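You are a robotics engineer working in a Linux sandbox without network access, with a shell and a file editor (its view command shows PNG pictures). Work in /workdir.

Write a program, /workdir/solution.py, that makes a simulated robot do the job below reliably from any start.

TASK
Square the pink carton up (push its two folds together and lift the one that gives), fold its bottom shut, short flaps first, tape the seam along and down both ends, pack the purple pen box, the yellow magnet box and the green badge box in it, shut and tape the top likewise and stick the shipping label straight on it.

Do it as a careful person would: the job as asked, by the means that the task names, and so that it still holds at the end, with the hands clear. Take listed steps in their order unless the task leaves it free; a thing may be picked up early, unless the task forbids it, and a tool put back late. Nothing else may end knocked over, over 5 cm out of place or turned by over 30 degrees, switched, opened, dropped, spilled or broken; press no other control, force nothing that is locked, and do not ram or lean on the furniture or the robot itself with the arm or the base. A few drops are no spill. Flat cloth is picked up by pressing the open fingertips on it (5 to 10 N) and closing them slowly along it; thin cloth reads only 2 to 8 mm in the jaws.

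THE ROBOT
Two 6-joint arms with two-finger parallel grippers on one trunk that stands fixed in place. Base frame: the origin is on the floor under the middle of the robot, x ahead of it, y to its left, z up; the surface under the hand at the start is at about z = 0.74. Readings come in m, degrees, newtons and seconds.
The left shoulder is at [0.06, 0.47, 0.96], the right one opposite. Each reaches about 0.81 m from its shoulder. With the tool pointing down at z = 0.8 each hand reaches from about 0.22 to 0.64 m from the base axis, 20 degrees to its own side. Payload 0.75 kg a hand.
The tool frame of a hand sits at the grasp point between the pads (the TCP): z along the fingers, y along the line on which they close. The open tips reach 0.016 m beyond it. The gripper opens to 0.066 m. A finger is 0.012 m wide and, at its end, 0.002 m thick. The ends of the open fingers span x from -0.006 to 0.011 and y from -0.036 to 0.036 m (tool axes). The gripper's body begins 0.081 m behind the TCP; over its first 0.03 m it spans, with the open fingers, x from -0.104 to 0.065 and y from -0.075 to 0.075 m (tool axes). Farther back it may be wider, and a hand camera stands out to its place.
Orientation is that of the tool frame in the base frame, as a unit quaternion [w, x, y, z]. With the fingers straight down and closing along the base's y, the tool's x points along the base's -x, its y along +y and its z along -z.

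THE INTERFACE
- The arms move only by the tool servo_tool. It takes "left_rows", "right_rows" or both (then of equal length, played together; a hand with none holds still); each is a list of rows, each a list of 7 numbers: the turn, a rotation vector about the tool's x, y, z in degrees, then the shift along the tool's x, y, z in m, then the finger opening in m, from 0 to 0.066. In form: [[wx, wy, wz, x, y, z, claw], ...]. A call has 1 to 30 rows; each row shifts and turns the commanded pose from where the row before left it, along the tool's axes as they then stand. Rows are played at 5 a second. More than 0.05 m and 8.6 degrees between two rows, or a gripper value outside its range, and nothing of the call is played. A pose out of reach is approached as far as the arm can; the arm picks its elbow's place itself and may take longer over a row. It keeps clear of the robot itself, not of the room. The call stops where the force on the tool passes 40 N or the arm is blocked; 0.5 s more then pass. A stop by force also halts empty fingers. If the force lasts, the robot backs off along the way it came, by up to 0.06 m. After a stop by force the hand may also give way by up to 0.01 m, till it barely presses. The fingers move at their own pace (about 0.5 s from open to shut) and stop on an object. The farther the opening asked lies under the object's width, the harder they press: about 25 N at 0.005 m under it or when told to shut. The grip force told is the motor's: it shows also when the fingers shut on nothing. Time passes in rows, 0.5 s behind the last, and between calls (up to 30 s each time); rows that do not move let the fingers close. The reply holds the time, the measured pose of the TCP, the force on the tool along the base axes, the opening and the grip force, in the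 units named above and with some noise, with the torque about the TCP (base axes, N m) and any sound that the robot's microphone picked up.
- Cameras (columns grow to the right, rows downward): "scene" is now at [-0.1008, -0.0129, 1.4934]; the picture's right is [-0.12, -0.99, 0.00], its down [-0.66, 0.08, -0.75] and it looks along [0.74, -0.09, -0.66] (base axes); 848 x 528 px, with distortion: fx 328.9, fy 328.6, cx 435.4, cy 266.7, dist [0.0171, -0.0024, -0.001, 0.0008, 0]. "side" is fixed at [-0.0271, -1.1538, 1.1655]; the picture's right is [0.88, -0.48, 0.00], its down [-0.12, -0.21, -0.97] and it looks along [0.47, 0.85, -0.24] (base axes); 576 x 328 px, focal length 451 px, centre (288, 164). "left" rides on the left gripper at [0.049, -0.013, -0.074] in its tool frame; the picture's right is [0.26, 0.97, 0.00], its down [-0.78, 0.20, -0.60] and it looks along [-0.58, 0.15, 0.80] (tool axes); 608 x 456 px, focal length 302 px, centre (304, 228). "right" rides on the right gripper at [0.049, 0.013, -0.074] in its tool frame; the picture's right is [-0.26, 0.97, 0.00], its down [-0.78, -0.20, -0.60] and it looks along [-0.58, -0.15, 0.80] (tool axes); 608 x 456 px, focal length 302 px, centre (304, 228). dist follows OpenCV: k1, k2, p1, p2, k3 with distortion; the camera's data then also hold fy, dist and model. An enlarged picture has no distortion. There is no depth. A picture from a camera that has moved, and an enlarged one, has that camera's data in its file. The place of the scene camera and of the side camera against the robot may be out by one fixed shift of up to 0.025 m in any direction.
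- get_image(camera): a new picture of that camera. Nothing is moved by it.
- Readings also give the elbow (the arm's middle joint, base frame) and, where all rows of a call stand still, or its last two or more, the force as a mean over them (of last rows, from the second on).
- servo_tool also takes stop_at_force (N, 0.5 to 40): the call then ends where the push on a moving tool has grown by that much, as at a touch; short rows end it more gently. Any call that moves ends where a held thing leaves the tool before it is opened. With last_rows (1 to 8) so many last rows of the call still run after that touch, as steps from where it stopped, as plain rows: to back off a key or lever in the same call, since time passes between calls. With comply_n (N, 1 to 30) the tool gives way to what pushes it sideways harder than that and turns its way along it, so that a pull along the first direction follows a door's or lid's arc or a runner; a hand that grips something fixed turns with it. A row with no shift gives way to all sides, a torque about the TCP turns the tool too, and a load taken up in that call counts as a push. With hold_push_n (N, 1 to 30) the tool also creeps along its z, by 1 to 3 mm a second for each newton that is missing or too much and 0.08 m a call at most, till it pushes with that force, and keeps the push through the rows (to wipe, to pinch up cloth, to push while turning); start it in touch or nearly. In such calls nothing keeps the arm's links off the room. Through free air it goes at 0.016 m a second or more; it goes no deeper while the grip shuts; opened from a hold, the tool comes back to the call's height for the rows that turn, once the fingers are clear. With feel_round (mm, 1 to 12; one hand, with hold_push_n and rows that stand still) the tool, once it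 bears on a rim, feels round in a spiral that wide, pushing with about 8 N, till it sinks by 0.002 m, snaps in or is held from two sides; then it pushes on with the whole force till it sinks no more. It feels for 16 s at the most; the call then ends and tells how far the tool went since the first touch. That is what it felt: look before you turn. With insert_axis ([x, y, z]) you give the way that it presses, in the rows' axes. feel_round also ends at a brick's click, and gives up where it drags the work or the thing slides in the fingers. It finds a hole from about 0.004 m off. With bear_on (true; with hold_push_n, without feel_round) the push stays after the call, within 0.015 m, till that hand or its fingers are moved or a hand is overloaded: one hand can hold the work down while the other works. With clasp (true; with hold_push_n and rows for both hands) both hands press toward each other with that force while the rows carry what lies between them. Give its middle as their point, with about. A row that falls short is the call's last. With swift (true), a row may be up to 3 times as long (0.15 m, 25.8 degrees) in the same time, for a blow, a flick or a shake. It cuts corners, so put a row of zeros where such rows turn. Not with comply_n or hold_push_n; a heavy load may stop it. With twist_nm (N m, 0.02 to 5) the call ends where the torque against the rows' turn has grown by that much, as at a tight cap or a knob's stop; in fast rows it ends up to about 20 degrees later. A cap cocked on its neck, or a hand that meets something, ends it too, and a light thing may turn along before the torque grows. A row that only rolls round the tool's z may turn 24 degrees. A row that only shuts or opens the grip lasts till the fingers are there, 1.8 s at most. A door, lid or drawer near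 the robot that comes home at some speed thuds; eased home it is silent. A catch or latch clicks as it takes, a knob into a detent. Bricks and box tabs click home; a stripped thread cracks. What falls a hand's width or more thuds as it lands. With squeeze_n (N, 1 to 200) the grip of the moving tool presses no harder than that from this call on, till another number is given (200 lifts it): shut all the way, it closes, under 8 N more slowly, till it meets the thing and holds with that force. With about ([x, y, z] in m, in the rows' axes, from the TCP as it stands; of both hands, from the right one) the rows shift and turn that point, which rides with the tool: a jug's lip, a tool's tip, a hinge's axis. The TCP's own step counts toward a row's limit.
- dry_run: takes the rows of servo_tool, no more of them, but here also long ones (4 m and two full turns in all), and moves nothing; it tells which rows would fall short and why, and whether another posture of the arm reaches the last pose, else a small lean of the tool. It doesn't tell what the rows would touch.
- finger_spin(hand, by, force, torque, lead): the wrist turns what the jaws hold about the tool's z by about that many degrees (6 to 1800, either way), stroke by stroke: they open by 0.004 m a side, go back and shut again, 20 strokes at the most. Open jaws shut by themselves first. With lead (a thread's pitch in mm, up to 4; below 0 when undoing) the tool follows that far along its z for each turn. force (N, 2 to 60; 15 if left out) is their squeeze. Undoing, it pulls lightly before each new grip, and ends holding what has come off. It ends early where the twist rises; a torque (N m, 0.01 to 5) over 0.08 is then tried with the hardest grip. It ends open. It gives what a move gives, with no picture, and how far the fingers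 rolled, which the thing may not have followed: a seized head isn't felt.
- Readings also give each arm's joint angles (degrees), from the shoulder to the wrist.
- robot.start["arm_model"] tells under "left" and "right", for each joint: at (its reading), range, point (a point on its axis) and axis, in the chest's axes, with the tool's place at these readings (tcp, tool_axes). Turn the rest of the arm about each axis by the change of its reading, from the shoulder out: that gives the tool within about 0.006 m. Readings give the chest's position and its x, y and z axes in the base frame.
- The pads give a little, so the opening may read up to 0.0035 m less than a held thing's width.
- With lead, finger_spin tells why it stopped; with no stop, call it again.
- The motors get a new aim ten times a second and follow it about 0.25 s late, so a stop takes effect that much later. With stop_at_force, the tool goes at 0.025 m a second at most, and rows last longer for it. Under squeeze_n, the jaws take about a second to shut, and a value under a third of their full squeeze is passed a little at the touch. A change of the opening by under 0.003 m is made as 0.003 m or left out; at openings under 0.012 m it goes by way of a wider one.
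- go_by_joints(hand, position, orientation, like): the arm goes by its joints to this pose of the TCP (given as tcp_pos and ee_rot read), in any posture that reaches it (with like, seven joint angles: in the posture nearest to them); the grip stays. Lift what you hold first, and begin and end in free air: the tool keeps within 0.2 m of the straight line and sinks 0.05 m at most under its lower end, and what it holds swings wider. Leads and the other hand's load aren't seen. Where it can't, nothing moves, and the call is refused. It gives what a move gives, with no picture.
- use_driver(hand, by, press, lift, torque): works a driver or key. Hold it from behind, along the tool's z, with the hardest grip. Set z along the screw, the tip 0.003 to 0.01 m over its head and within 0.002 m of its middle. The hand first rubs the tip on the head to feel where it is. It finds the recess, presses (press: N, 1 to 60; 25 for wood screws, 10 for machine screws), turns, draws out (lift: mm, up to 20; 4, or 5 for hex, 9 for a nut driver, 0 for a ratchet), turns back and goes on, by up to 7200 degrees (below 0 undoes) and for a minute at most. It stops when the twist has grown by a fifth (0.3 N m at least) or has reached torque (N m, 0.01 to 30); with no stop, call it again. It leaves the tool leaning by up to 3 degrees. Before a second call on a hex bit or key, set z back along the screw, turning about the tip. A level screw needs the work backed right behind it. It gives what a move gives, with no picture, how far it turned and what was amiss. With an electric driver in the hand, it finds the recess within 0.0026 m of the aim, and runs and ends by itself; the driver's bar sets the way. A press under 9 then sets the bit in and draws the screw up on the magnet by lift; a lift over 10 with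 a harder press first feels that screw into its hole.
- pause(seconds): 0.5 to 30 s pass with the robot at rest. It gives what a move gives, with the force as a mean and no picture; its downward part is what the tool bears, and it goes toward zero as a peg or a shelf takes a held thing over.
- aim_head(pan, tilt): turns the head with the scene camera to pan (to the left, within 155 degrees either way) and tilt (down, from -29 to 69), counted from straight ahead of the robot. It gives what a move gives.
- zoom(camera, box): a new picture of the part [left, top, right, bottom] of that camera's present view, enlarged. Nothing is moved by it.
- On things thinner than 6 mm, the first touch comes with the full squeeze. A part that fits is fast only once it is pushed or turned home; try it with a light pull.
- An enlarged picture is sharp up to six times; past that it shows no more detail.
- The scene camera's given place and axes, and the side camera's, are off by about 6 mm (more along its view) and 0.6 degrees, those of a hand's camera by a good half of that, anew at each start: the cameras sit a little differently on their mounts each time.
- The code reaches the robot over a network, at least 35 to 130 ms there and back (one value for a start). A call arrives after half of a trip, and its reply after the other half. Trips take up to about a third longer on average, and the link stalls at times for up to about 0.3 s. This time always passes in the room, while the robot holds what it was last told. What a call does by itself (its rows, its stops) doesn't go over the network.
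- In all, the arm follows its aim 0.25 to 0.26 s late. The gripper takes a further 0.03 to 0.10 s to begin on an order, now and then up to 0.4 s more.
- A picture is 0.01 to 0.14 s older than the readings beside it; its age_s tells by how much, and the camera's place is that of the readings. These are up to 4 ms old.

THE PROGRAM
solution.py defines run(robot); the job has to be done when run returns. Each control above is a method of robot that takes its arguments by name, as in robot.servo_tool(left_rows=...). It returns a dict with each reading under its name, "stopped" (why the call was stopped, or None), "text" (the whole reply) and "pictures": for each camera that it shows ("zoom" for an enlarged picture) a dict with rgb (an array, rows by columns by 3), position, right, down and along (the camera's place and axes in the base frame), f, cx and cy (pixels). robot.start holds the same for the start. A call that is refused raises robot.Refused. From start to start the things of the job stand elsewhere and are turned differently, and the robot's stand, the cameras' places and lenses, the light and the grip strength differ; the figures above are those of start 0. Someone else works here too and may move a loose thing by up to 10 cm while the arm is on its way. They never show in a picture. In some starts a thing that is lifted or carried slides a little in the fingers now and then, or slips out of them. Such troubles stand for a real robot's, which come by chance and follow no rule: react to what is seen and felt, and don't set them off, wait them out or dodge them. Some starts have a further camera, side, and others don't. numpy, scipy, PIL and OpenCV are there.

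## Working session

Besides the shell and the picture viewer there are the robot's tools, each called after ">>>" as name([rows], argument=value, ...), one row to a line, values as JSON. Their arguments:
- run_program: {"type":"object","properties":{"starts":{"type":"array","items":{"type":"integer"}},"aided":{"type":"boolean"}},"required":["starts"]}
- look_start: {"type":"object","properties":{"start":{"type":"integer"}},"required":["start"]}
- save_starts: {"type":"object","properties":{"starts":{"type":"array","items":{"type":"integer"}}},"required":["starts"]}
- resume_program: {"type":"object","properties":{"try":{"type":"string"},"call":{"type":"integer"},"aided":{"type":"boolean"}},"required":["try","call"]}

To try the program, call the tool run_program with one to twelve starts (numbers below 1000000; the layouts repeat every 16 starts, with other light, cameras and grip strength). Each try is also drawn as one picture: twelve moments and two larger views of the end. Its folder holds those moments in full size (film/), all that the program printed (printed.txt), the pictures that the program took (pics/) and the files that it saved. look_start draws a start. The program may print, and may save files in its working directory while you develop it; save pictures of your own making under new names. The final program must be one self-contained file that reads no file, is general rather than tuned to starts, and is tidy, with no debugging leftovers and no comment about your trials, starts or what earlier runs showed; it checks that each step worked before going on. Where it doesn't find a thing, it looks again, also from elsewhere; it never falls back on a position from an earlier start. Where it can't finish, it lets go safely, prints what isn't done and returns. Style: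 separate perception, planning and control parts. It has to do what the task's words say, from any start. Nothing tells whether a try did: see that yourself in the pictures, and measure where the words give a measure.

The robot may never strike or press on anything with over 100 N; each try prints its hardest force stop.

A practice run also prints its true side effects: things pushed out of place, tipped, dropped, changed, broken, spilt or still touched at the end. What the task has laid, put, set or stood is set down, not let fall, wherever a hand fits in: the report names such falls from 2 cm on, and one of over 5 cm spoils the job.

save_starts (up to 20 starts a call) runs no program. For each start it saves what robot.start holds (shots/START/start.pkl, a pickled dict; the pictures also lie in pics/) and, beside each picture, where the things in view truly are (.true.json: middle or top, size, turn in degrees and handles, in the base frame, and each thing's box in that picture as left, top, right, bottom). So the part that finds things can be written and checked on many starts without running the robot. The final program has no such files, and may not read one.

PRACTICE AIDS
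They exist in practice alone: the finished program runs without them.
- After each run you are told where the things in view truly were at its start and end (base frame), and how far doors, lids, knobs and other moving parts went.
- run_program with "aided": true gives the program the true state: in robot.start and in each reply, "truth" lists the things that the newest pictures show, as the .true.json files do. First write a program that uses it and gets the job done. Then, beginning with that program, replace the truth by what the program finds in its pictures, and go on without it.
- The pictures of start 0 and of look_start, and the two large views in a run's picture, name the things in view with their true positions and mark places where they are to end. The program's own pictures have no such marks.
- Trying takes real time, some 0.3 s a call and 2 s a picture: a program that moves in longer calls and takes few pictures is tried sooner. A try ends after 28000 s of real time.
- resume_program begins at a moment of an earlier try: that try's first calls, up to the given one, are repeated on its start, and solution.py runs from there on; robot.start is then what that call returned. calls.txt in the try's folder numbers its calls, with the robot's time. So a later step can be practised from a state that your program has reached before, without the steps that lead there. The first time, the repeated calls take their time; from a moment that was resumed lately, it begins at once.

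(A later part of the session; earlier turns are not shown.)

```bash
cd /workdir; cat dev/plan.py
```

```text
from core import *

# ------------------------------------------------------- the things' shapes

TABLE = 0.74
LENGTH, WIDTH, HEIGHT, FLAP, CARD = 0.24, 0.17, 0.101, 0.085, 0.004
SHORT_HINGE, LONG_HINGE = 0.0465, 0.0515     # from the carton's middle, along its tube
LID = LONG_HINGE + CARD / 2                  # the outside of the shut long flaps
ON_FLAPS, UPRIGHT = TABLE + FLAP + LONG_HINGE, TABLE + LID    # height of the carton's middle
ROLLER = 0.012
BOXES = {'purple': (0.165, 0.036, 0.03), 'yellow': (0.075, 0.05, 0.032), 'green': (0.055, 0.05, 0.036)}
LABEL, FEEDER = (0.114, 0.076), (0.118, 0.12, 0.075)


class Place(namedtuple('Place', 'middle yaw')):
    """An upright frame: u along the thing, a across it to the left."""

    @property
    def u(self):
        return along(self.yaw)

    @property
    def a(self):
        return along(self.yaw + 90)

    def at(self, u=0.0, a=0.0, z=0.0):
        return self.middle + self.u * u + self.a * a + Z * z

    def toward(self, other, t):
        return Place(self.middle + (other.middle - self.middle) * t, self.yaw + wrap(other.yaw - self.yaw) * t)


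# ---------------------------------------------------------------- planning

def tips(point, R, grip=None, push=(0, 0, 0)):
    """The way that puts the fingertips at point."""
    return Way(point - R @ Z * TIP, R, grip, np.array(push, float))


def follow(hand, q, ways):
    """The least room, in degrees, that the joints have along the ways when they begin at q."""
    room = joint_room(q)
    for a, b in zip(ways, ways[1:]):
        steps = 1 + int(max(np.linalg.norm(b.p - a.p) / 0.03, angle_between(a.R, b.R) / 10))
        for t in np.arange(1, steps + 1) / steps:
            after = inverse(hand, a.p + (b.p - a.p) * t, slerp(a.R, b.R, t), q)
            if after is None:
                return -90.0
            room, q = min(room, joint_room(after), 45 - np.abs(after - q).max(), abs(after[4]) - 4), after
    return room


def best_posture(hand, ways):
    """The joints to begin with that leave most room along the ways, and that room."""
    q = inverse(hand, ways[0].p, ways[0].R, np.array([0, 0, 90, 0, 60, 0]))
    if q is None:
        return None, -90.0
    postures = (q, np.r_[q[:3], wrap(q[3] + 180), -q[4], wrap(q[5] + 180)])
    return max(((q, follow(hand, q, ways)) for q in postures), key=lambda result: min(result[1], 15) + (result[0][4] > 0))


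def lifted(way, by):
    return Way(way.p + by, way.R, way.grip, np.zeros(3))


def flap_point(carton, inward, angle, radius, off=0.0):
    """A point off the outside of the upper flap that shuts toward inward, and the way to push it."""
    long = abs(inward @ carton.a) > 0.5
    hinge = carton.at(z=LONG_HINGE if long else SHORT_HINGE) - inward * ((WIDTH if long else LENGTH) + CARD) / 2
    normal = inward * cosd(angle) - Z * sind(angle)
    return hinge + (Z * cosd(angle) + inward * sind(angle)) * radius - normal * off, normal


def outline(place, size, step=0.01):
    """Points round a thing's footprint."""
    us, across = (np.linspace(-s / 2, s / 2, int(s / step) + 2) for s in size[:2])
    return np.array([place.at(u, a) for u in us for a in across if u in us[[0, -1]] or a in across[[0, -1]]])


def distance_to(points, place, size):
    """How far the nearest of the points lies from a thing's footprint."""
    local = np.abs((np.atleast_2d(points) - place.middle) @ np.array([place.u, place.a]).T) - np.array(size[:2]) / 2
    return np.linalg.norm(np.maximum(local, 0), axis=1).min()


def plan_box_grip(box, pitch, roll=0.0, above=0.0, grip=None):
    """The fingertips on both long sides of a box."""
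    return tips(box.at(z=above), rot(box.u, roll) @ leaning(box.u, pitch), grip)


def choose_box_grip(box, size, others, pitch):
    """The box's frame turned to suit the left hand, and the hand's pitch and roll: as near to upright as it reaches."""
    best = None
    for turn in range(0, 360, 90 if size[0] < OPEN - 0.01 else 180):
        place = Place(box.middle, wrap(box.yaw + turn))
        fingers = [place.at(u, a) for u in (-0.012, 0.012) for a in (-0.045, 0.045)]
        crowded = max(0, 0.015 - min(distance_to(fingers, *other) for other in others))
        for more in (0, 8, -8, 16, -16, 24, -24):
            for roll in (0, 5, -5, 10, -10):
                ways = [plan_box_grip(place, pitch + more, roll, above) for above in (0.07, 0)]
                cost = abs(more) + 3 * abs(roll) + abs(wrap(place.yaw + 30)) / 10 + 4000 * crowded + 15 * (turn % 180 > 0)
                if (best is None or cost < best[0]) and best_posture('left', ways)[1] > 8:
                    best = cost, place, pitch + more, roll
    if best is None:
        raise Trouble('a box is out of reach')
    return best[1:]


def plan_parking(box, size, others):
    """The nearest free place to the left of the work."""
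    places = [Place(np.array([x, y, box.middle[2]]), -15) for x in (0.38, 0.42, 0.46, 0.5) for y in np.arange(0.27, 0.43, 0.025)]

    def cost(place):
        room = min(distance_to(outline(place, size), *other) for other in others)
        return np.linalg.norm(place.middle - box.middle) + 20 * max(0, 0.045 - room) + 5 * max(0, 0.36 - place.at(-size[0] / 2)[0])
    return min(places, key=cost)


def plan_drag(flat, hand, above=0.0, push=(0, 0, 0)):
    """A hand on top of the flat carton."""
    if hand == 'left':
        return tips(flat.at(-0.07, 0, 0.011 + above), leaning(along(flat.yaw + 25), 42), OPEN, push)
    return tips(flat.at(0.2, 0, 0.015 + above), leaning(along(flat.yaw + 90), 12), OPEN, push)


def plan_fold(flat, hand, point, lean, push=(0, 0, 0)):
    """Both fingers of a hand against a fold, with the edge of their flanks at point."""
    s = HANDS[hand]
    R = frame(s * flat.u * sind(lean) - Z * cosd(lean), x=-flat.u)
    p = point - R @ fold_contact(hand)
    lowest = min((p + R @ [x, 0, TIP])[2] for x in (-0.005, 0.01))
    return Way(p + Z * max(0, TABLE - lowest), R, OPEN, np.array(push, float))


def fold_contact(hand):
    """Where a fold meets the fingers' flanks, in the tool's axes."""
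    return np.array([-0.005, 0, 0.013] if hand == 'left' else [0.011, 0, 0.008])


def plan_corner(flat, fold, angle, push):
    """The right hand's flanks over the corner that rises as the tube opens to angle from its left fold."""
    lean, up = np.interp(angle, (30, 75, 92), (4, -18, -38)), np.interp(angle, (30, 92), (0, 0.012))
    corner = fold + flat.u * (LENGTH + CARD) + (flat.u * cosd(angle) + Z * sind(angle)) * (WIDTH + CARD)
    way = plan_fold(flat, 'right', corner, lean, push)
    return way._replace(p=way.p - way.R @ [0.31 * up, 0, -up])


def plan_pinch(carton, hand, flare, lean, grip=None, out=0.0, force=0.0):
    """A hand round the edge of the long flap of its side, with the flap turned outward by flare."""
    s = HANDS[hand]
    point, normal = flap_point(carton, -s * carton.a, -flare, FLAP - 0.024)
    R = rot(carton.u, -s * (3 + 0.45 * min(flare, 20))) @ leaning(carton.u, lean)
    return tips(point - carton.u * 0.07 + carton.a * s * out, R, grip, -normal * force)


def plan_carry(carton, goal, hand, flare, bend):
    """A hand's ways to pinch its flap, to draw the carton to goal, and to bend the flap outward and let go."""
    def stages(lean):
        take = plan_pinch(carton, hand, flare, lean)
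        draw = [lifted(plan_pinch(carton.toward(goal, t), hand, flare, lean), Z * 0.004) for t in np.linspace(0, 1, 5)]
        bent = [plan_pinch(goal, hand, angle, lean, 0.03, 0.013, angle / 14) for angle in (25, 50) if bend]
        free = plan_pinch(goal, hand, 22 if bend else flare, lean, 0.05)
        return ([lifted(take, Z * 0.05)._replace(grip=OPEN), take], draw + [plan_pinch(goal, hand, flare, lean)],
                bent, [free, lifted(free, Z * 0.05)])
    return max(map(stages, (30, 34, 38, 42) if hand == 'left' else (-5, -15)), key=lambda s: best_posture(hand, sum(s, []))[1])


def plan_short_flap(carton, hand, last):
    """From outside the short flap at the hand's end to well past shut, with the fingers' ends square to it at first."""
    inward, ways = HANDS[hand] * carton.u, []
    for angle, radius, lean, swing, off, force in (
            (0, 0.066, 74, 0, 0.035, 0), (3, 0.066, 74, 0, 0.004, 1), (30, 0.064, 62, 0, 0.004, 3), (55, 0.058, 46, 0, 0.004, 4),
            (90, 0.05, 28, -10, 0.005, 4), (120, 0.047, 14, -20, 0.008, 4), (last, 0.047, 5, -20, 0.011, 4)):
        point, normal = flap_point(carton, inward, angle, radius, off)
        ways.append(tips(point, leaning(rot(Z, swing) @ inward, lean), 0.025, normal * force))
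    return ways


def plan_long_flap(carton, hand, stances):
    inward, ways = -HANDS[hand] * carton.a, []
    for angle, radius, lean, off, force in stances:
        point, normal = flap_point(carton, inward, angle, radius, off)
        swing = np.interp(angle, (30, 90), (4, 14)) if hand == 'left' else 0
        ways.append(tips(point - carton.u * (0.005 if hand == 'left' else 0.02), leaning(rot(Z, swing) @ inward, lean), 0.04, normal * force))
    return ways


def plan_hold(carton, stances):
    """The left hand's fingertips over the carton's top, leaning in from its near end or, swung round, from its side."""
    return [tips(carton.at(u, a, LID + z), leaning(along(carton.yaw - swing), lean), grip, -Z * force)
            for u, a, z, swing, lean, grip, force in stances]


def plan_wedge(carton):
    """Close to its hinge the near short flap takes a firm push, which keeps it down and the carton in place."""
    return plan_hold(carton, [(-0.12, 0.028, 0.1, 8, 44, 0.014, 0), (-0.108, 0.028, 0.025, 8, 44, 0.014, 0),
                              (-0.108, 0.028, -0.008, 8, 44, 0.014, 12)])


def plan_first_flap(carton):
    return plan_long_flap(carton, 'right', [(-26, 0.1, 70, 0.02, 0), (-26, 0.066, 70, 0.03, 0), (0, 0.066, 70, 0.005, 2.5),
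                                            (30, 0.064, 60, 0.005, 4.5), (55, 0.06, 45, 0.004, 4.5), (90, 0.058, 29, 0.003, 13)])


def plan_second_flap(carton):
    """From the wedge over the left long flap, and in against it till it is shut."""
    over = plan_hold(carton, [(-0.125, 0.03, 0.04, 8, 44, 0.014, 0), (-0.11, 0.06, 0.115, 35, 34, 0.04, 0), (-0.03, 0.15, 0.115, 75, 55, 0.04, 0)])
    return over, plan_long_flap(carton, 'left', [(-24, 0.07, 70, 0.025, 0), (0, 0.069, 70, 0.006, 1.5), (30, 0.067, 63, 0.005, 4),
                                                 (55, 0.063, 57, 0.005, 4.5), (90, 0.058, 52, 0.004, 7)])


def plan_straddle(carton):
    """The left hand presses both long flaps down, a finger on each side of the seam."""
    return plan_long_flap(carton, 'left', [(60, 0.06, 55, 0.012, 0)]) + plan_hold(carton, [
        (-0.04, 0.06, 0.075, 60, 46, OPEN, 0), (-0.06, 0.035, 0.08, 35, 34, OPEN, 0), (-0.075, 0.01, 0.075, 10, 46, OPEN, 0),
        (-0.075, 0.006, 0.035, 10, 48, OPEN, 1), (-0.075, 0, 0.004, 10, 48, OPEN, 11)])


def plan_side_hold(carton):
    """The left hand keeps the carton in place, beside the tape's track."""
    return plan_hold(carton, [(-0.075, 0, 0.025, 10, 48, 0.02, 0), (-0.06, 0.066, 0.03, 35, 36, 0.012, 0),
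                              (-0.01, 0.066, 0.025, 62, 48, 0.012, 0), (-0.01, 0.066, 0.003, 62, 48, 0.012, 13)])


def plan_clasp(middle, axis, half, turn, hand, tilt, force=0.0):
    """A hand on the wall that lies half from the middle along axis, rolled about the axis by turn."""
    inward = HANDS[hand] * axis
    R = rot(np.cross(Z, inward), tilt) @ rot(axis, turn) @ leaning(inward, 90)
    return tips(middle - inward * half, R, 0.05, inward * force)


def plan_stand_up(tube, goal, hand):
    """Clasp the lying tube by its ends, and stand it on its top flaps."""
    half, middle, high = LENGTH / 2 + CARD, tube.at(z=0.008), Place(np.array([goal.middle[0] - 0.01, -0.1, 0.95]), -88)
    return [plan_clasp(*step[:4], hand, *step[4:]) for step in (
        (middle + Z * 0.13, tube.u, half + 0.05, 0, 15), (middle, tube.u, half + 0.025, 0, 15), (middle, tube.u, half, 0, 15, 5),
        (middle + Z * 0.04, tube.u, half, 0, 10, 5), (high.middle, high.u, half, 0, 0, 5), (high.middle, high.u, half, -90, 0, 5),
        (goal.at(z=0.02), goal.u, half, -90, 0, 5), (goal.middle, goal.u, half, -90, 0, 5),
        (goal.middle, goal.u, half + 0.035, -90, 0), (goal.at(z=0.16), goal.u, half + 0.06, -90, 20))]


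def plan_turn_over(carton, goal, hand):
    """Clasp the carton by its long walls, and turn it onto its bottom."""
    half, first, last = WIDTH / 2 + CARD, carton.at(z=-0.012), goal.at(z=0.012)
    high, turn = carton.toward(goal, 0.5), 180 if hand == 'left' else 155
    high = Place(np.r_[high.middle[:2], 0.96], high.yaw)
    return [plan_clasp(*step[:4], hand, *step[4:]) for step in (
        (first + Z * 0.12, -carton.a, half + 0.06, turn, 15), (first, -carton.a, half + 0.025, turn, 10),
        (first, -carton.a, half, turn, 10, 6), (first + Z * 0.04, -carton.a, half, turn, 5, 6),
        *((high.middle, -high.a, half, turn - done, 0, 6) for done in (0, 60, 120, 180)),
        (last + Z * 0.025, -goal.a, half, turn - 180, 17, 6), (last, -goal.a, half, turn - 180, 20, 6),
        (last, -goal.a, half + 0.03, turn - 180, 20), (last + Z * 0.15, -goal.a, half + 0.07, turn - 180, 25))]


PACKING = {'purple': (-0.033, -0.04, 5, -22), 'yellow': (-0.056, 0.032, -7, 17), 'green': (0.018, 0.032, 12, 17)}


def plan_packing(carton, name, above, force=0.0):
    """The left hand with a box over its place in the carton, leaning so as to clear the flaps."""
    u, a, pitch, roll = PACKING[name]
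    _, width, height = BOXES[name]
    rest = 2 * CARD - LID + (height * cosd(roll) + width * abs(sind(roll))) / 2
    u, roll = np.interp(above, (0.02, 0.07), (u, u / 3)), np.interp(above, (0.11, 0.21), (roll, min(roll, -8)))
    return plan_box_grip(Place(carton.at(u, a, rest), carton.yaw), pitch, roll, above)._replace(push=-Z * force)


GUN_GRIP, GUN_MASS, GUN_WEIGHT = np.array([-0.2, 0.033, -0.004]), np.array([-0.12, 0.045, 0]), 4.5
GUN_FLEX = 8.5    # degrees by which the handle yields in the fingers, per N m
GRIP_AXES = frame([cosd(92), 0, -sind(92)], x=X)
Hold = namedtuple('Hold', 'roller axes')
Hold.__doc__ = """The gun's roller and its axes (x from the handle to the roller, y toward the blade) in the tool's axes."""


def plan_gun_lift(gun):
    """From above the lying gun to its handle, and on till it stands upright on its roller."""
    lying = rot(Z, gun.yaw)
    grip = Way(gun.middle + lying @ GUN_GRIP, lying @ rot(X, 8) @ GRIP_AXES, 0.05, np.zeros(3))
    end, raised = -Z * 0.026, []
    for roll, pitch, yaw, up in ((18, 10, -10, 0), (40, 16, -25, 0), (70, 24, -40, 0.001), (88, 30, -48, 0.003), (90, 35, -52, 0.07)):
        R = rot(Z, yaw) @ lying @ rot(Y, pitch) @ rot(X, roll)
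        raised.append(Way(gun.middle + end + Z * (up + ROLLER * sind(roll)) + R @ (GUN_GRIP - end), R @ GRIP_AXES, SHUT, np.zeros(3)))
    return [lifted(grip, Z * 0.12), lifted(grip, Z * 0.035), grip], raised


def gun_flex(axes, push):
    """The turn of the gun in the fingers, in its own axes, under its weight and a push of its roller."""
    torque = np.cross(GUN_MASS - GUN_GRIP, axes.T @ -Z * GUN_WEIGHT) + np.cross(-GUN_GRIP, axes.T @ -np.asarray(push, float))
    return rot(Z, GUN_FLEX * torque[2])


def gun_axes(travel, tilt):
    """The gun upright, its handle leaning by tilt toward the way of travel."""
    return frame(np.cross(Z, travel), x=-Z * cosd(tilt) - travel * sind(tilt))


def gun_way(hold, roller, travel, tilt, push=(0, 0, 0)):
    """The way that puts the gun's roller at a point."""
    axes = gun_axes(travel, tilt)
    R = axes @ gun_flex(axes, push).T @ hold.axes.T
    return Way(roller + axes @ GUN_GRIP - R @ (hold.roller + hold.axes @ GUN_GRIP), R, SHUT, np.array(push, float))


def gun_hold(p, R, roller, axes):
    """The hold on a gun that is seen at roller with axes, hanging free from a tool at p, R."""
    unloaded = axes @ gun_flex(axes, (0, 0, 0)).T
    return Hold(R.T @ (roller + (axes - unloaded) @ GUN_GRIP - p), R.T @ unloaded)


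def held_gun(hold, p, R, push=(0, 0, 0)):
    """The roller and the axes of the gun in a tool at p, R."""
    unloaded = R @ hold.axes
    axes = unloaded @ gun_flex(unloaded, push)
    return p + R @ hold.roller + (unloaded - axes) @ GUN_GRIP, axes


def plan_tape(carton, hold, u, z, tilt, along_push=0.0, down=0.0, a=0.0):
    return gun_way(hold, carton.at(u, a, LID + z), -carton.u, tilt, carton.u * along_push - Z * down)
```

```bash
cd /workdir; cat dev/job.py
```

```text
from plan import *

# ----------------------------------------------------------------- the job

HOME = {hand: Way(np.array([0.33, 0.47 * s, 1.09]), leaning(X, 12), OPEN, np.zeros(3)) for hand, s in HANDS.items()}


def require(condition, trouble):
    if not condition:
        raise Trouble(trouble)


class Job:
    def __init__(self, arms, eyes):
        self.arms, self.eyes = arms, eyes

    # ---- moves that every step uses

    def enter(self, **ways):
        """Bring hands through free air to the first of their ways, in the posture that suits them all."""
        for hand, w in ways.items():
            posture, room = best_posture(hand, w)
            print('   room', hand, round(room))
            require(posture is not None, f'the {hand} arm does not reach its work')
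            require(self.arms.jump(hand, w[0].p, w[0].R, posture), f'the {hand} arm was stopped on its way')
        self.arms.move(**{hand: w[0] for hand, w in ways.items()})
        self.arms.settle(*ways)

    def home(self, *hands):
        for hand in hands:
            arm = self.arms[hand]
            arm.contact, arm.load = Z * TIP, []
            self.arms.jump(hand, HOME[hand].p, HOME[hand].R, [0, 0, 90, 0, 70, 0])

    def bear(self, *hands, rounds=3, most=0.012):
        """Shift the hands' ways along their push to where they meet the work, so that the push is as planned."""
        before = self.arms[hands[0]].way.p
        for _ in range(rounds):
            arms = [self.arms[hand] for hand in hands]
            past = np.mean([(arm.tip - arm.way.p - arm.way.R @ arm.contact) @ unit(arm.way.push) for arm in arms])
            print('   bear', hands, round(past * 1000))
            if abs(past) < 0.002:
                break
            step = np.clip(past, -most, most)
            self.arms.move(**{arm.hand: Way(arm.way.p + unit(arm.way.push) * step) for arm in arms}, speed=0.05)
        return self.arms[hands[0]].way.p - before

    def ease(self, *hands):
        return self.arms.move(**{hand: Way(push=np.zeros(3)) for hand in hands})

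    # ---- the steps

    def survey(self):
        self.home(*HANDS)
        self.eyes.calibrate()
        self.front = max(0.40, self.eyes.table_edge() + 0.095)
        self.boxes = {name: self.eyes.box(name) for name in BOXES}
        self.label = self.eyes.label()
        self.gun = self.eyes.gun()

    def obstacles(self, but):
        feeder = Place(self.label.at(0.012), self.label.yaw), (0.145, 0.12)
        return [(box, BOXES[name]) for name, box in self.boxes.items() if name != but] + [feeder]

    def pick(self, name, pitch, then=()):
        """Take a box in the left hand; gives the box's frame, and the pitch and roll of the hand on it."""
        for attempt in range(5):
            box, lean, roll = choose_box_grip(self.boxes[name], BOXES[name], self.obstacles(name), pitch)
            self.enter(left=[plan_box_grip(box, lean, roll, above, OPEN) for above in (0.09, 0, 0.09)] + list(then))
            seen = self.boxes[name] = self.eyes.box_under_hand(name, box)
            if np.linalg.norm(seen.middle - box.middle) > 0.025 or abs(wrap(seen.yaw - box.yaw, 90)) > 12:
                continue
            box = Place(seen.middle, box.yaw + wrap(seen.yaw - box.yaw, 90))
            self.arms.move(left=plan_box_grip(box, lean, roll, 0.045))
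            self.arms.settle('left')
            if self.arms.move(left=plan_box_grip(box, lean, roll, -0.002), speed=0.07):
                self.arms.fingers('left', SHUT, 12)
                print('   gap', self.arms['left'].gap)
                if self.arms['left'].gap > BOXES[name][1] - 0.008:
                    return box, lean, roll
            self.arms.fingers('left', OPEN)
            self.arms.shift('left', Z * 0.09)
        raise Trouble(f'the {name} box could not be picked up')

    def clear_table(self):
        for name in sorted(BOXES, key=lambda name: -self.boxes[name].middle[1]):
            if outline(self.boxes[name], BOXES[name])[:, 1].min() > 0.21:
                continue
            box, lean, roll = self.pick(name, 0)
            spot = plan_parking(box, BOXES[name], self.obstacles(name))
            self.arms.move(left=[plan_box_grip(box, lean, roll, 0.055), plan_box_grip(spot, lean, roll, 0.055),
                                 plan_box_grip(spot, lean, roll, 0.012)], turn=60)
            self.arms.move(left=plan_box_grip(spot, lean, roll, -0.003), speed=0.04)
            self.arms.fingers('left', OPEN)
            self.arms.shift('left', Z * 0.09)
            self.boxes[name] = spot
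        self.home('left')

    def place_flat(self):
        goal = Place(np.array([self.front, -0.11, TABLE]), -90)
        for attempt in range(4):
            self.flat = flat = self.eyes.flat_carton()
            print('   flat', flat)
            if np.linalg.norm(flat.middle - goal.middle) < 0.015 and abs(flat.yaw - goal.yaw) < 4:
                return
            path = [flat.toward(goal, t) for t in np.linspace(0, 1, 5)]
            self.enter(**{hand: [plan_drag(flat, hand, 0.09), plan_drag(flat, hand), plan_drag(goal, hand)] for hand in HANDS})
            self.arms.move(**{hand: [plan_drag(flat, hand, 0.015), plan_drag(flat, hand, 0, -Z * 9)] for hand in HANDS})
            self.arms.move(**{hand: [plan_drag(at, hand, 0, -Z * 9) for at in path] for hand in HANDS}, speed=0.06, turn=15)
            self.arms.move(**{hand: [plan_drag(goal, hand, 0.003), plan_drag(goal, hand, 0.09)] for hand in HANDS})
            self.home(*HANDS)
        raise Trouble('the flat carton could not be drawn into place')

    def square(self):
        arms, flat = self.arms, self.flat
        u, span = flat.u, LENGTH + WIDTH + CARD
        for hand in HANDS:
            arms[hand].contact = fold_contact(hand)
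        fold = flat.at(-LENGTH / 2 - CARD / 2, 0, 0.004)
        far = fold + u * span + Z * 0.005
        self.enter(left=[plan_fold(flat, 'left', fold - u * 0.02 + Z * z, lean) for z, lean in ((0.09, 20), (0, 10), (0, 47))],
                   right=[plan_fold(flat, 'right', far + u * 0.02 + Z * z, 10) for z in (0.09, 0)])
        arms.move(left=plan_fold(flat, 'left', fold - u * 0.018 + Z * 0.015, 10), right=plan_fold(flat, 'right', far + u * 0.018 + Z * 0.015, 10))
        arms.settle(*HANDS)
        arms.move(left=plan_fold(flat, 'left', fold - u * 0.018, 10, -Z * 2), right=plan_fold(flat, 'right', far + u * 0.018, 10, -Z * 1), speed=0.05)
        arms.move(left=plan_fold(flat, 'left', fold, 10, u * 6 - Z * 1.5), right=plan_fold(flat, 'right', far, 10, -u * 6), speed=0.04)

        def press(tilt, force, more):
            way = u * cosd(tilt) + Z * sind(tilt)
            arms.move(left=plan_fold(flat, 'left', fold, 23.6 + tilt + more, way * force - Z * 1.5),
                      right=plan_fold(flat, 'right', fold + rot(flat.a, -tilt) @ (far - fold), 17.4 - tilt + more, -way * force),
                      speed=0.06, turn=15)

            return np.linalg.norm(arms['right'].tip - arms['left'].tip)

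        shut = press(10, 6, -12)
        sweeps = [(force, more * sign) for force, sign in ((9, 1), (10.5, -1), (12, 1)) for more in (-9, -6, -3, 0, 3, 6, 9)]
        require(any(press(12, force, more) < shut - 0.011 for force, more in sweeps), 'the carton does not open')

        for angle in (45, 60, 75, 92):
            share = min(1, (angle - 25) / 55)
            moved = fold + u * 0.06 * share
            arms.move(left=plan_fold(flat, 'left', moved, 38 + 9 * share, u * 5 - Z * 1.5),
                      right=plan_corner(flat, moved, angle, -u * 3 - Z * angle / 30), speed=0.08, rest=0)
        self.moved = moved + u * ((arms['left'].tip - moved) @ u)

    def overbend(self):
        arms, flat, moved, u = self.arms, self.flat, self.moved, self.flat.u
        arms.move(right=plan_corner(flat, moved, 94, -u * 2 - Z * 7), speed=0.06)
        arms.show('92'); self.eyes.peek('92')
        left = arms['left'].way
        arms.move(left=[lifted(left, -u * 0.04), lifted(left, -u * 0.12 + Z * 0.2)])
        arms.move(right=plan_corner(flat, moved, 106, -u * 1 - Z * 9), speed=0.05)
        arms.show('106', ['right']); self.eyes.peek('106')
        arms.move(right=[plan_corner(flat, moved + u * 0.01, angle, -Z * 8) for angle in (120, 130, 138)], speed=0.06)
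        arms.show('over', ['right'])
        self.eyes.peek('over')
        arms.call('pause', seconds=4)
        arms.move(right=[lifted(plan_corner(flat, moved, angle, 0), (u + Z) * off)
                         for angle, off in ((130, 0.01), (115, 0.02), (100, 0.03), (85, 0.05))], speed=0.1)
        self.home(*HANDS)
        self.eyes.peek('free')

    def clasp_and_turn(self, plan, start, goal):
        arms, plans = self.arms, {hand: plan(start, goal, hand) for hand in HANDS}

        def part(first, last=None):
            return {hand: ways[first:last] for hand, ways in plans.items()}

        self.enter(**plans)
        arms.move(**part(1, 2))
        arms.settle(*HANDS)
        arms.move(**part(2, 3), speed=0.04)
        self.bear(*HANDS)
        arms.show('clasp'); self.eyes.peek('clasp')
        arms.move(**part(3, -3), speed=0.08, turn=30)
        arms.show('low'); self.eyes.peek('low')
        arms.move(**part(-3, -2), speed=0.03)
        arms.show('down'); self.eyes.peek('down')
        arms.move(**part(-2), speed=0.1)
        self.home(*HANDS)
        self.carton = goal

    def stand_up(self):
        tube = self.eyes.lying_tube()
        require(tube.middle[2] > 0.815, 'the tube is not square')
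        self.clasp_and_turn(plan_stand_up, tube, Place(np.array([self.front + 0.01, -0.07, ON_FLAPS]), -72))

    def turn_over(self):
        carton = self.eyes.open_carton(self.carton)[0]
        self.clasp_and_turn(plan_turn_over, carton, Place(np.array([self.front - 0.015, 0, UPRIGHT]), -20))

    def spread_flaps(self):
        self.carry(self.carton, True)

    def pack(self):
        arms = self.arms
        for name in BOXES:
            self.carton = carton = self.eyes.open_carton(self.carton)[0]
            self.boxes[name] = self.eyes.box(name)
            box, lean, roll = self.pick(name, PACKING[name][2], [plan_packing(carton, name, above) for above in (0.21, 0.11, 0)])
            arms.move(left=[plan_box_grip(box, lean, roll, 0.21), plan_packing(carton, name, 0.21), plan_packing(carton, name, 0.11)], turn=50)
            arms.settle('left')
            arms.show('over', ['left']); self.eyes.peek('over', carton.middle, 0.2); self.eyes.keep('in_' + name, arms.image('left'))
            arms.move(left=[plan_packing(carton, name, *step) for step in ((0.07,), (0.02,), (-0.002, 1.5))], speed=0.06)
            arms.show('in', ['left']); self.eyes.peek('in', carton.middle, 0.2); print(self.eyes.box(name))
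            arms.fingers('left', min(OPEN, BOXES[name][1] + 0.012))
            arms.move(left=[plan_packing(carton, name, above) for above in (0.02, 0.07, 0.11, 0.21)], speed=0.1)
            self.home('left')
            print(self.eyes.box(name)); del self.boxes[name]

    def carry(self, goal, bend):
        """Pinch both long flaps, draw the carton to goal and, if asked, bend the flaps outward."""
        arms = self.arms
        carton, flaps = self.eyes.open_carton(self.carton)
        plans = {hand: plan_carry(carton, goal, hand, float(np.clip(-flaps[hand], -10, 35)), bend) for hand in HANDS}
        take, draw, bent, leave = ({hand: plans[hand][k] for hand in HANDS} for k in range(4))
        self.enter(**{hand: sum(plans[hand], []) for hand in HANDS})
        arms.move(**take, speed=0.08)
        arms.move(**{hand: Way(grip=SHUT) for hand in HANDS}, rest=5, options={'squeeze_n': 12})
        arms.show('pinch')
        arms.move(**draw, speed=0.08, turn=25)
        arms.move(**{hand: Way(grip=0.03) for hand in HANDS}, options={'squeeze_n': 200})
        if bend:
            arms.move(**bent, speed=0.06, rest=8)
        arms.move(**leave, speed=0.08)
        self.home(*HANDS)
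        self.carton = goal

    def to_side(self):
        self.carry(Place(np.array([self.front + 0.01, -0.055, self.carton.middle[2]]), -72), self.carton.middle[2] > UPRIGHT)

    def to_work(self):
        self.carry(Place(np.array([self.front, -0.105, self.carton.middle[2]]), -23), False)

    def shut_short(self):
        arms, near = self.arms, 148 if self.carton.middle[2] > UPRIGHT else 138
        self.carton = carton = self.eyes.open_carton(self.carton)[0]
        ways = {'left': plan_short_flap(carton, 'left', near), 'right': plan_short_flap(carton, 'right', 148)}
        self.enter(**{hand: [lifted(w[0], Z * 0.04)] + w for hand, w in ways.items()})
        arms.move(**ways, speed=0.06, turn=30)
        arms.show('short'); self.eyes.peek('short')
        arms.call('pause', seconds=25)
        arms.move(**{hand: [lifted(w[5], Z * 0.005), lifted(w[4], Z * 0.02), lifted(w[4], Z * 0.11)] for hand, w in ways.items()}, speed=0.08)
        self.home(*HANDS)

    def shut_long(self):
        arms = self.arms
        self.carton = carton = self.eyes.open_carton(self.carton)[0]
        wedge, first = plan_wedge(carton), plan_first_flap(carton)
        self.enter(right=first, left=wedge + sum(plan_second_flap(carton), []) + plan_straddle(carton))
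        arms.move(left=wedge, speed=0.06)
        arms.show('wedge'); self.eyes.peek('wedge')
        arms.move(right=first, speed=0.06)
        arms.show('first')
        self.carton = carton = self.eyes.open_carton(self.carton)[0]
        (over, second), held = plan_second_flap(carton), arms['right'].way
        arms.move(left=over)
        arms.move(left=second, right=[held._replace(push=held.push + carton.a * brace) for brace in (0, 1.5, 3.5, 2, 0)], speed=0.05)
        arms.show('long')
        arms.call('pause', seconds=5)
        self.carton = carton = self.eyes.open_carton(self.carton)[0]
        straddle = plan_straddle(carton)
        arms.move(left=straddle[:-2], speed=0.1)
        arms.settle('left')
        arms.move(left=straddle[-2:], speed=0.05)
        arms.move(right=[lifted(held, Z * 0.01), lifted(held, Z * 0.1 - carton.a * 0.06)])
        self.home('right')
        arms.show('straddle', ['left']); self.eyes.peek('straddle')

    def take_gun(self):
        arms, right = self.arms, self.arms['right']
        self.gun = self.eyes.gun()
        down, up = plan_gun_lift(self.gun)
        arms.jump('right', down[0].p, down[0].R, [-11, 10, 105, -170, -60, -10])
        arms.move(right=down[:2])
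        arms.settle('right')
        arms.move(right=down[2], speed=0.05)
        arms.fingers('right', SHUT)
        arms.show('grip', ['right'])
        self.hold = Hold(GRIP_AXES.T @ -GUN_GRIP, GRIP_AXES.T)
        arms.move(right=up[:-1], speed=0.1, turn=25, rest=0)
        right.contact, right.load = self.hold.roller, [(self.hold.roller + self.hold.axes @ GUN_MASS, -Z * GUN_WEIGHT)]
        arms.move(right=[up[-1], gun_way(self.hold, np.array([0.56, -0.4, 0.95]), along(145), 25),
                         plan_tape(self.carton, self.hold, 0.17, 0.04, 0, a=-0.1), plan_tape(self.carton, self.hold, 0.16, 0.025, -15)])
        arms.settle('right')
        self.sight_gun()

    def sight_gun(self):
        right = self.arms['right']
        before = self.hold
        self.hold = gun_hold(right.p, right.R, *self.eyes.held_gun(*held_gun(self.hold, right.p, right.R)))
        right.contact = self.hold.roller
        print('   hold', np.round((self.hold.roller - before.roller) * 1000), np.round(rotvec(self.hold.axes @ before.axes.T), 1))

    def roll(self, *stances, **how):
        """Take the gun through stances along its track; gives what was heard."""
        self.arms.sounds = ''
        ways = [plan_tape(self.track, self.hold, *stance) for stance in stances]
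        require(self.arms.move(right=ways, **{'speed': 0.035, **how}), 'the tape gun was stopped')
        self.see(str(stances[-1]))
        return self.arms.sounds

    def see(self, tag):
        pass

    def follow_surface(self):
        self.track = Place(self.track.middle + self.bear('right'), self.track.yaw)

    def press_on(self, stance, where):
        """Bring the track nearer to the work till the tape is heard to take."""
        for _ in range(6):
            if 'rip' in self.roll(stance, rest=2):
                return
            self.track = Place(self.track.middle + unit(self.arms['right'].way.push) * 0.005, self.track.yaw)
        raise Trouble(f'the tape does not take on {where}')

    def tape_far_end(self):
        self.track = self.carton
        self.roll((0.152, -0.045, -15), speed=0.06)
        self.arms.settle('right')
        self.press_on((0.136, -0.045, -15, -3), 'the far end')
        self.roll((0.136, -0.02, -14, -3.5, -1.5), (0.136, 0.008, -10, -3, -1.5), (0.132, 0.032, -5, -1.5, -1), (0.108, 0.03, 5, -1), (0.097, 0.014, 12, -1, 1),
                  (0.097, 0.012, 15, -0.5, 6), speed=0.03)
        self.follow_surface()
        self.roll((0.04, 0.012, 25, 0, 6))

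    def tape_top(self):
        arms = self.arms
        beside = plan_side_hold(self.carton)
        arms.move(left=beside[:-1], speed=0.12)
        arms.move(left=beside[-1], speed=0.05)
        for u, tilt in ((-0.03, 38), (-0.09, 54)):
            self.follow_surface()
            self.roll((u, 0.012, tilt, 0, 6))
        self.follow_surface()

    def tape_near_end(self):
        arms, right = self.arms, self.arms['right']
        for u in np.arange(-0.11, -0.2, -0.012).round(3).tolist():
            self.roll((u, 0.012, 55, 0, 6))
            if right.tip[2] < (right.way.p + right.way.R @ right.contact)[2] - 0.006:
                break
        else:
            raise Trouble('the roller does not find the near edge')
        self.track = Place(self.track.at(u - 0.009 + 0.136), self.track.yaw)
        self.roll((-0.137, -0.032, 56))
        arms.move(left=Way(push=arms['left'].way.push - self.carton.u * 2.5))
        self.press_on((-0.136, -0.032, 56, 3, 1), 'the near end')
        heard = self.roll((-0.136, -0.052, 57, 3.8, 1.5), speed=0.03)
        for tilt in (48, 43, 38, 33, 28):
            if 'snap' not in heard:
                heard = self.roll((-0.136, -0.05, tilt, 3), turn=12)
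        self.roll((-0.155, -0.045, 42), (-0.18, -0.02, 42), (-0.18, 0.05, 35), speed=0.08)
        arms.move(left=[Way(push=np.zeros(3)), lifted(arms['left'].way, Z * 0.1 + self.carton.a * 0.05)])
        self.home('left')

    def return_gun(self):
        arms, right = self.arms, self.arms['right']
        down, up = plan_gun_lift(self.gun)
        over = plan_tape(self.carton, self.hold, -0.05, 0.06, 25)
        arms.move(right=[over._replace(R=rot(self.carton.u, 16) @ over.R), plan_tape(self.carton, self.hold, 0.12, 0.06, 15, a=-0.08),
                         gun_way(self.hold, np.array([0.56, -0.4, 0.95]), along(145), 25), up[-1]])
        arms.move(right=up[-2], speed=0.05)
        right.contact, right.load = Z * TIP, []
        arms.move(right=up[-3::-1] + [down[2]._replace(grip=SHUT, push=-Z * 2)], speed=0.1, turn=25)
        arms.show('laid', ['right'])
        arms.fingers('right', 0.05)
        arms.move(right=down[1::-1], speed=0.1)
        self.home('right')
```

```bash
cd /workdir; cat dev/run.py; cat dev/go.sh dev/pr.sh dev/tail.sh
```

```text
from lab import *
import job, plan
from plan import *
SEE=False
class TrueEyes:
    """Takes the pictures, answers from the truth, and keeps both for work on the vision."""
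    def __init__(s,b): s.b=b; s.k=0
    def keep(s,tag,pic,**more):
        pickle.dump(dict(tag=tag,pic=pic,truth=s.b.tr,arms={h:(s.b[h].p,s.b[h].R,s.b[h].q,s.b[h].gap) for h in HANDS},**more),open(f'v{s.b.n:03d}_{tag}.pkl','wb'))
    def view(s,tag,P,half,cam='scene'):
        p=s.b.zoom(cam,np.array(P),half); s.keep(tag,p); return p
    def calibrate(s):
        s.b.call('aim_head',pan=0,tilt=50); s.keep('all',s.b.image('scene'))
    def table_edge(s): return 0.28
    def thing(s,word): return [t for n,t in s.b.seen.items() if word in n][0]
    def box(s,name):
        t=s.thing(name); return Place(np.array(t['centre']),t['yaw'])
    def box_under_hand(s,name,guess):
        s.keep('hand_'+name,s.b.image('left')); return s.box(name)
    def label(s):
        t=s.thing('label'); return Place(np.array(t['centre']),t['yaw']+90)
    def gun(s):
        try: P,R=geo.gunpose(s.thing('gun')); return Place(P,heading(R[:,0]))
        except IndexError: return Place(geo.GUN_P,10)
    def held_gun(s,roller,axes):
        s.view('gun',roller+Z*0.08,0.2); gp,gR=gunx.inhand(s.b); r=s.b['right']; return r.p+r.R@gp,r.R@gR
    def flat_carton(s):
        s.view('flat',[0.45,-0.19,0.74],0.24); c,R,th=cart.pose(s.b.tr); u=unit(R[:,0]*[1,1,0])
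        return Place((c-u*0.085)*[1,1,0]+Z*TABLE,heading(u))
    def lying_tube(s):
        c,R,th=s.peek('tube'); return Place(c,heading(R[:,0]))
    def flaps(s,R):
        e=R[:,2]; side='bottom' if e[2]>0 else 'top'; out={}
        return side
    def open_carton(s,guess):
        c,R,th=s.peek('carton',guess.middle+Z*0.03,0.2); yaw=guess.yaw+wrap(heading(R[:,0])-guess.yaw,180)+(th-90)/2*0
        P=Place(c*[1,1,0]+Z*guess.middle[2],yaw); side='bottom' if R[2,2]>0 else 'top'; F={'left':-15,'right':-15}
        for n,t in s.b.tr.items():
            if n.endswith(side+' flap'):
                d=np.array(t['pivot'])-c
                F[('left' if d@P.a>0 else 'right') if abs(d@P.a)>abs(d@P.u) else 'far' if d@P.u>0 else 'near']=t['now']
        return P,F
    def peek(s,tag,c=(0.42,-0.13,0.86),half=0.25,cam='scene'):
        s.view(tag,c,half,cam)
        try:
            c,R,th=cart.pose(s.b.tr)
            print(tag,'C',mm(c),'hd %.0f'%heading(R[:,0]),'e',np.round(R[:,2],2),'th %.0f'%th,' '.join(''.join(w[0] for w in n.split()[2:4])+':%.0f'%t['now'] for n,t in sorted(s.b.tr.items()) if n.endswith('flap') and abs(t['now'])>2))
            return c,R,th
        except Exception as e: print(tag,'no pose',e)
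def go(robot,stages,state=None,Eyes=TrueEyes):
    b=Lab(robot,state); j=job.Job(b,Eyes(b))
    j.__dict__.update(b.mem.get('job',{})); j.eyes.__dict__.update(b.mem.get('eyes',{})); b.pics.update(b.mem.get('pics',{})); b.seen={**b.mem.get('seen',{}),**b.seen}
    def mark(name):
        b.mem.update(job={k:v for k,v in j.__dict__.items() if k not in('arms','eyes','mark','see')},eyes={k:v for k,v in j.eyes.__dict__.items() if k not in ('b','arms')},pics=b.pics,seen=b.seen); b.mark(name)
    j.mark=mark
    if SEE: j.see=lambda tag: gsee(j,tag,(b['right'].tip-j.carton.middle)@j.carton.u)
    for i,st in enumerate(stages):
        name=st if isinstance(st,str) else st.__name__
        try: getattr(j,st)() if isinstance(st,str) else st(j)
        except Trouble as e: print('TROUBLE',name,e); j.eyes.peek('trouble'); return
        except Exception as e:
            import traceback; print('CRASH',repr(e),[(f.name,f.lineno) for f in traceback.extract_tb(e.__traceback__)][-3:]); return
        mark(name)
def gsee(j,tag,at=0.1,cam='side',half=0.13):
    b=j.arms; c=j.carton; r=b['right']; B=np.array([c.u,c.a,Z])
    j.eyes.view(tag,c.at(at,0,0.05),half,cam)
    try:
        cc,R,th=cart.pose(b.tr); P,tl,ro=gunx.truegun(b,-c.u); cc=cc+Z*LID
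        print(tag.replace(' ','')[:22],'true',mm(B@(P-cc)),'model',mm(B@(held_gun(j.hold,r.p,r.R,r.way.push)[0]-cc)),'err',mm(B@(r.tip-r.way.p-r.way.R@r.contact)),'F',np.round(B@r.force).astype(int),'tilt %.0f roll %.0f'%(tl,ro),'mv',mm(B@(cc-c.middle))[:2],'hd %.0f'%(wrap(heading(R[:,0])-c.yaw,180)),'gap %.0f'%(r.gap*1000))
    except Exception as e: print(tag,'?',e)
#!/bin/bash
# usage: go.sh "stage stage" [RUN/mark]   -> writes solution.py
cd /workdir; st=$(for s in $1; do echo -n "'$s',"; done)
S=None; [ -n "$2" ] && S="'$(ls /workdir/runs/${2%/*}_*/${2#*/}.pkl | head -1)'"
cat > solution.py <<F
import sys; sys.path.insert(0,'/workdir/dev')
from run import *
def run(robot): go(robot,[$st],$S${3:+,$3})
F
#!/bin/bash
# what the reply cut off
d=$(ls -d /workdir/runs/* | tail -1); n=$(wc -c < $d/printed.txt); head -c $((n>2000 ? n-1950 : 0)) $d/printed.txt | grep -v "${1:-^zzz}" | cut -c1-150
#!/bin/bash
# usage: tail.sh N COLS W [glob]
cd /workdir; d=$(ls -d runs/* | tail -1)
python3 dev/sheet.py ${2:-3} ${3:-510} $(ls $d/pics/${4:-*zoom.png} | tail -$1)
```

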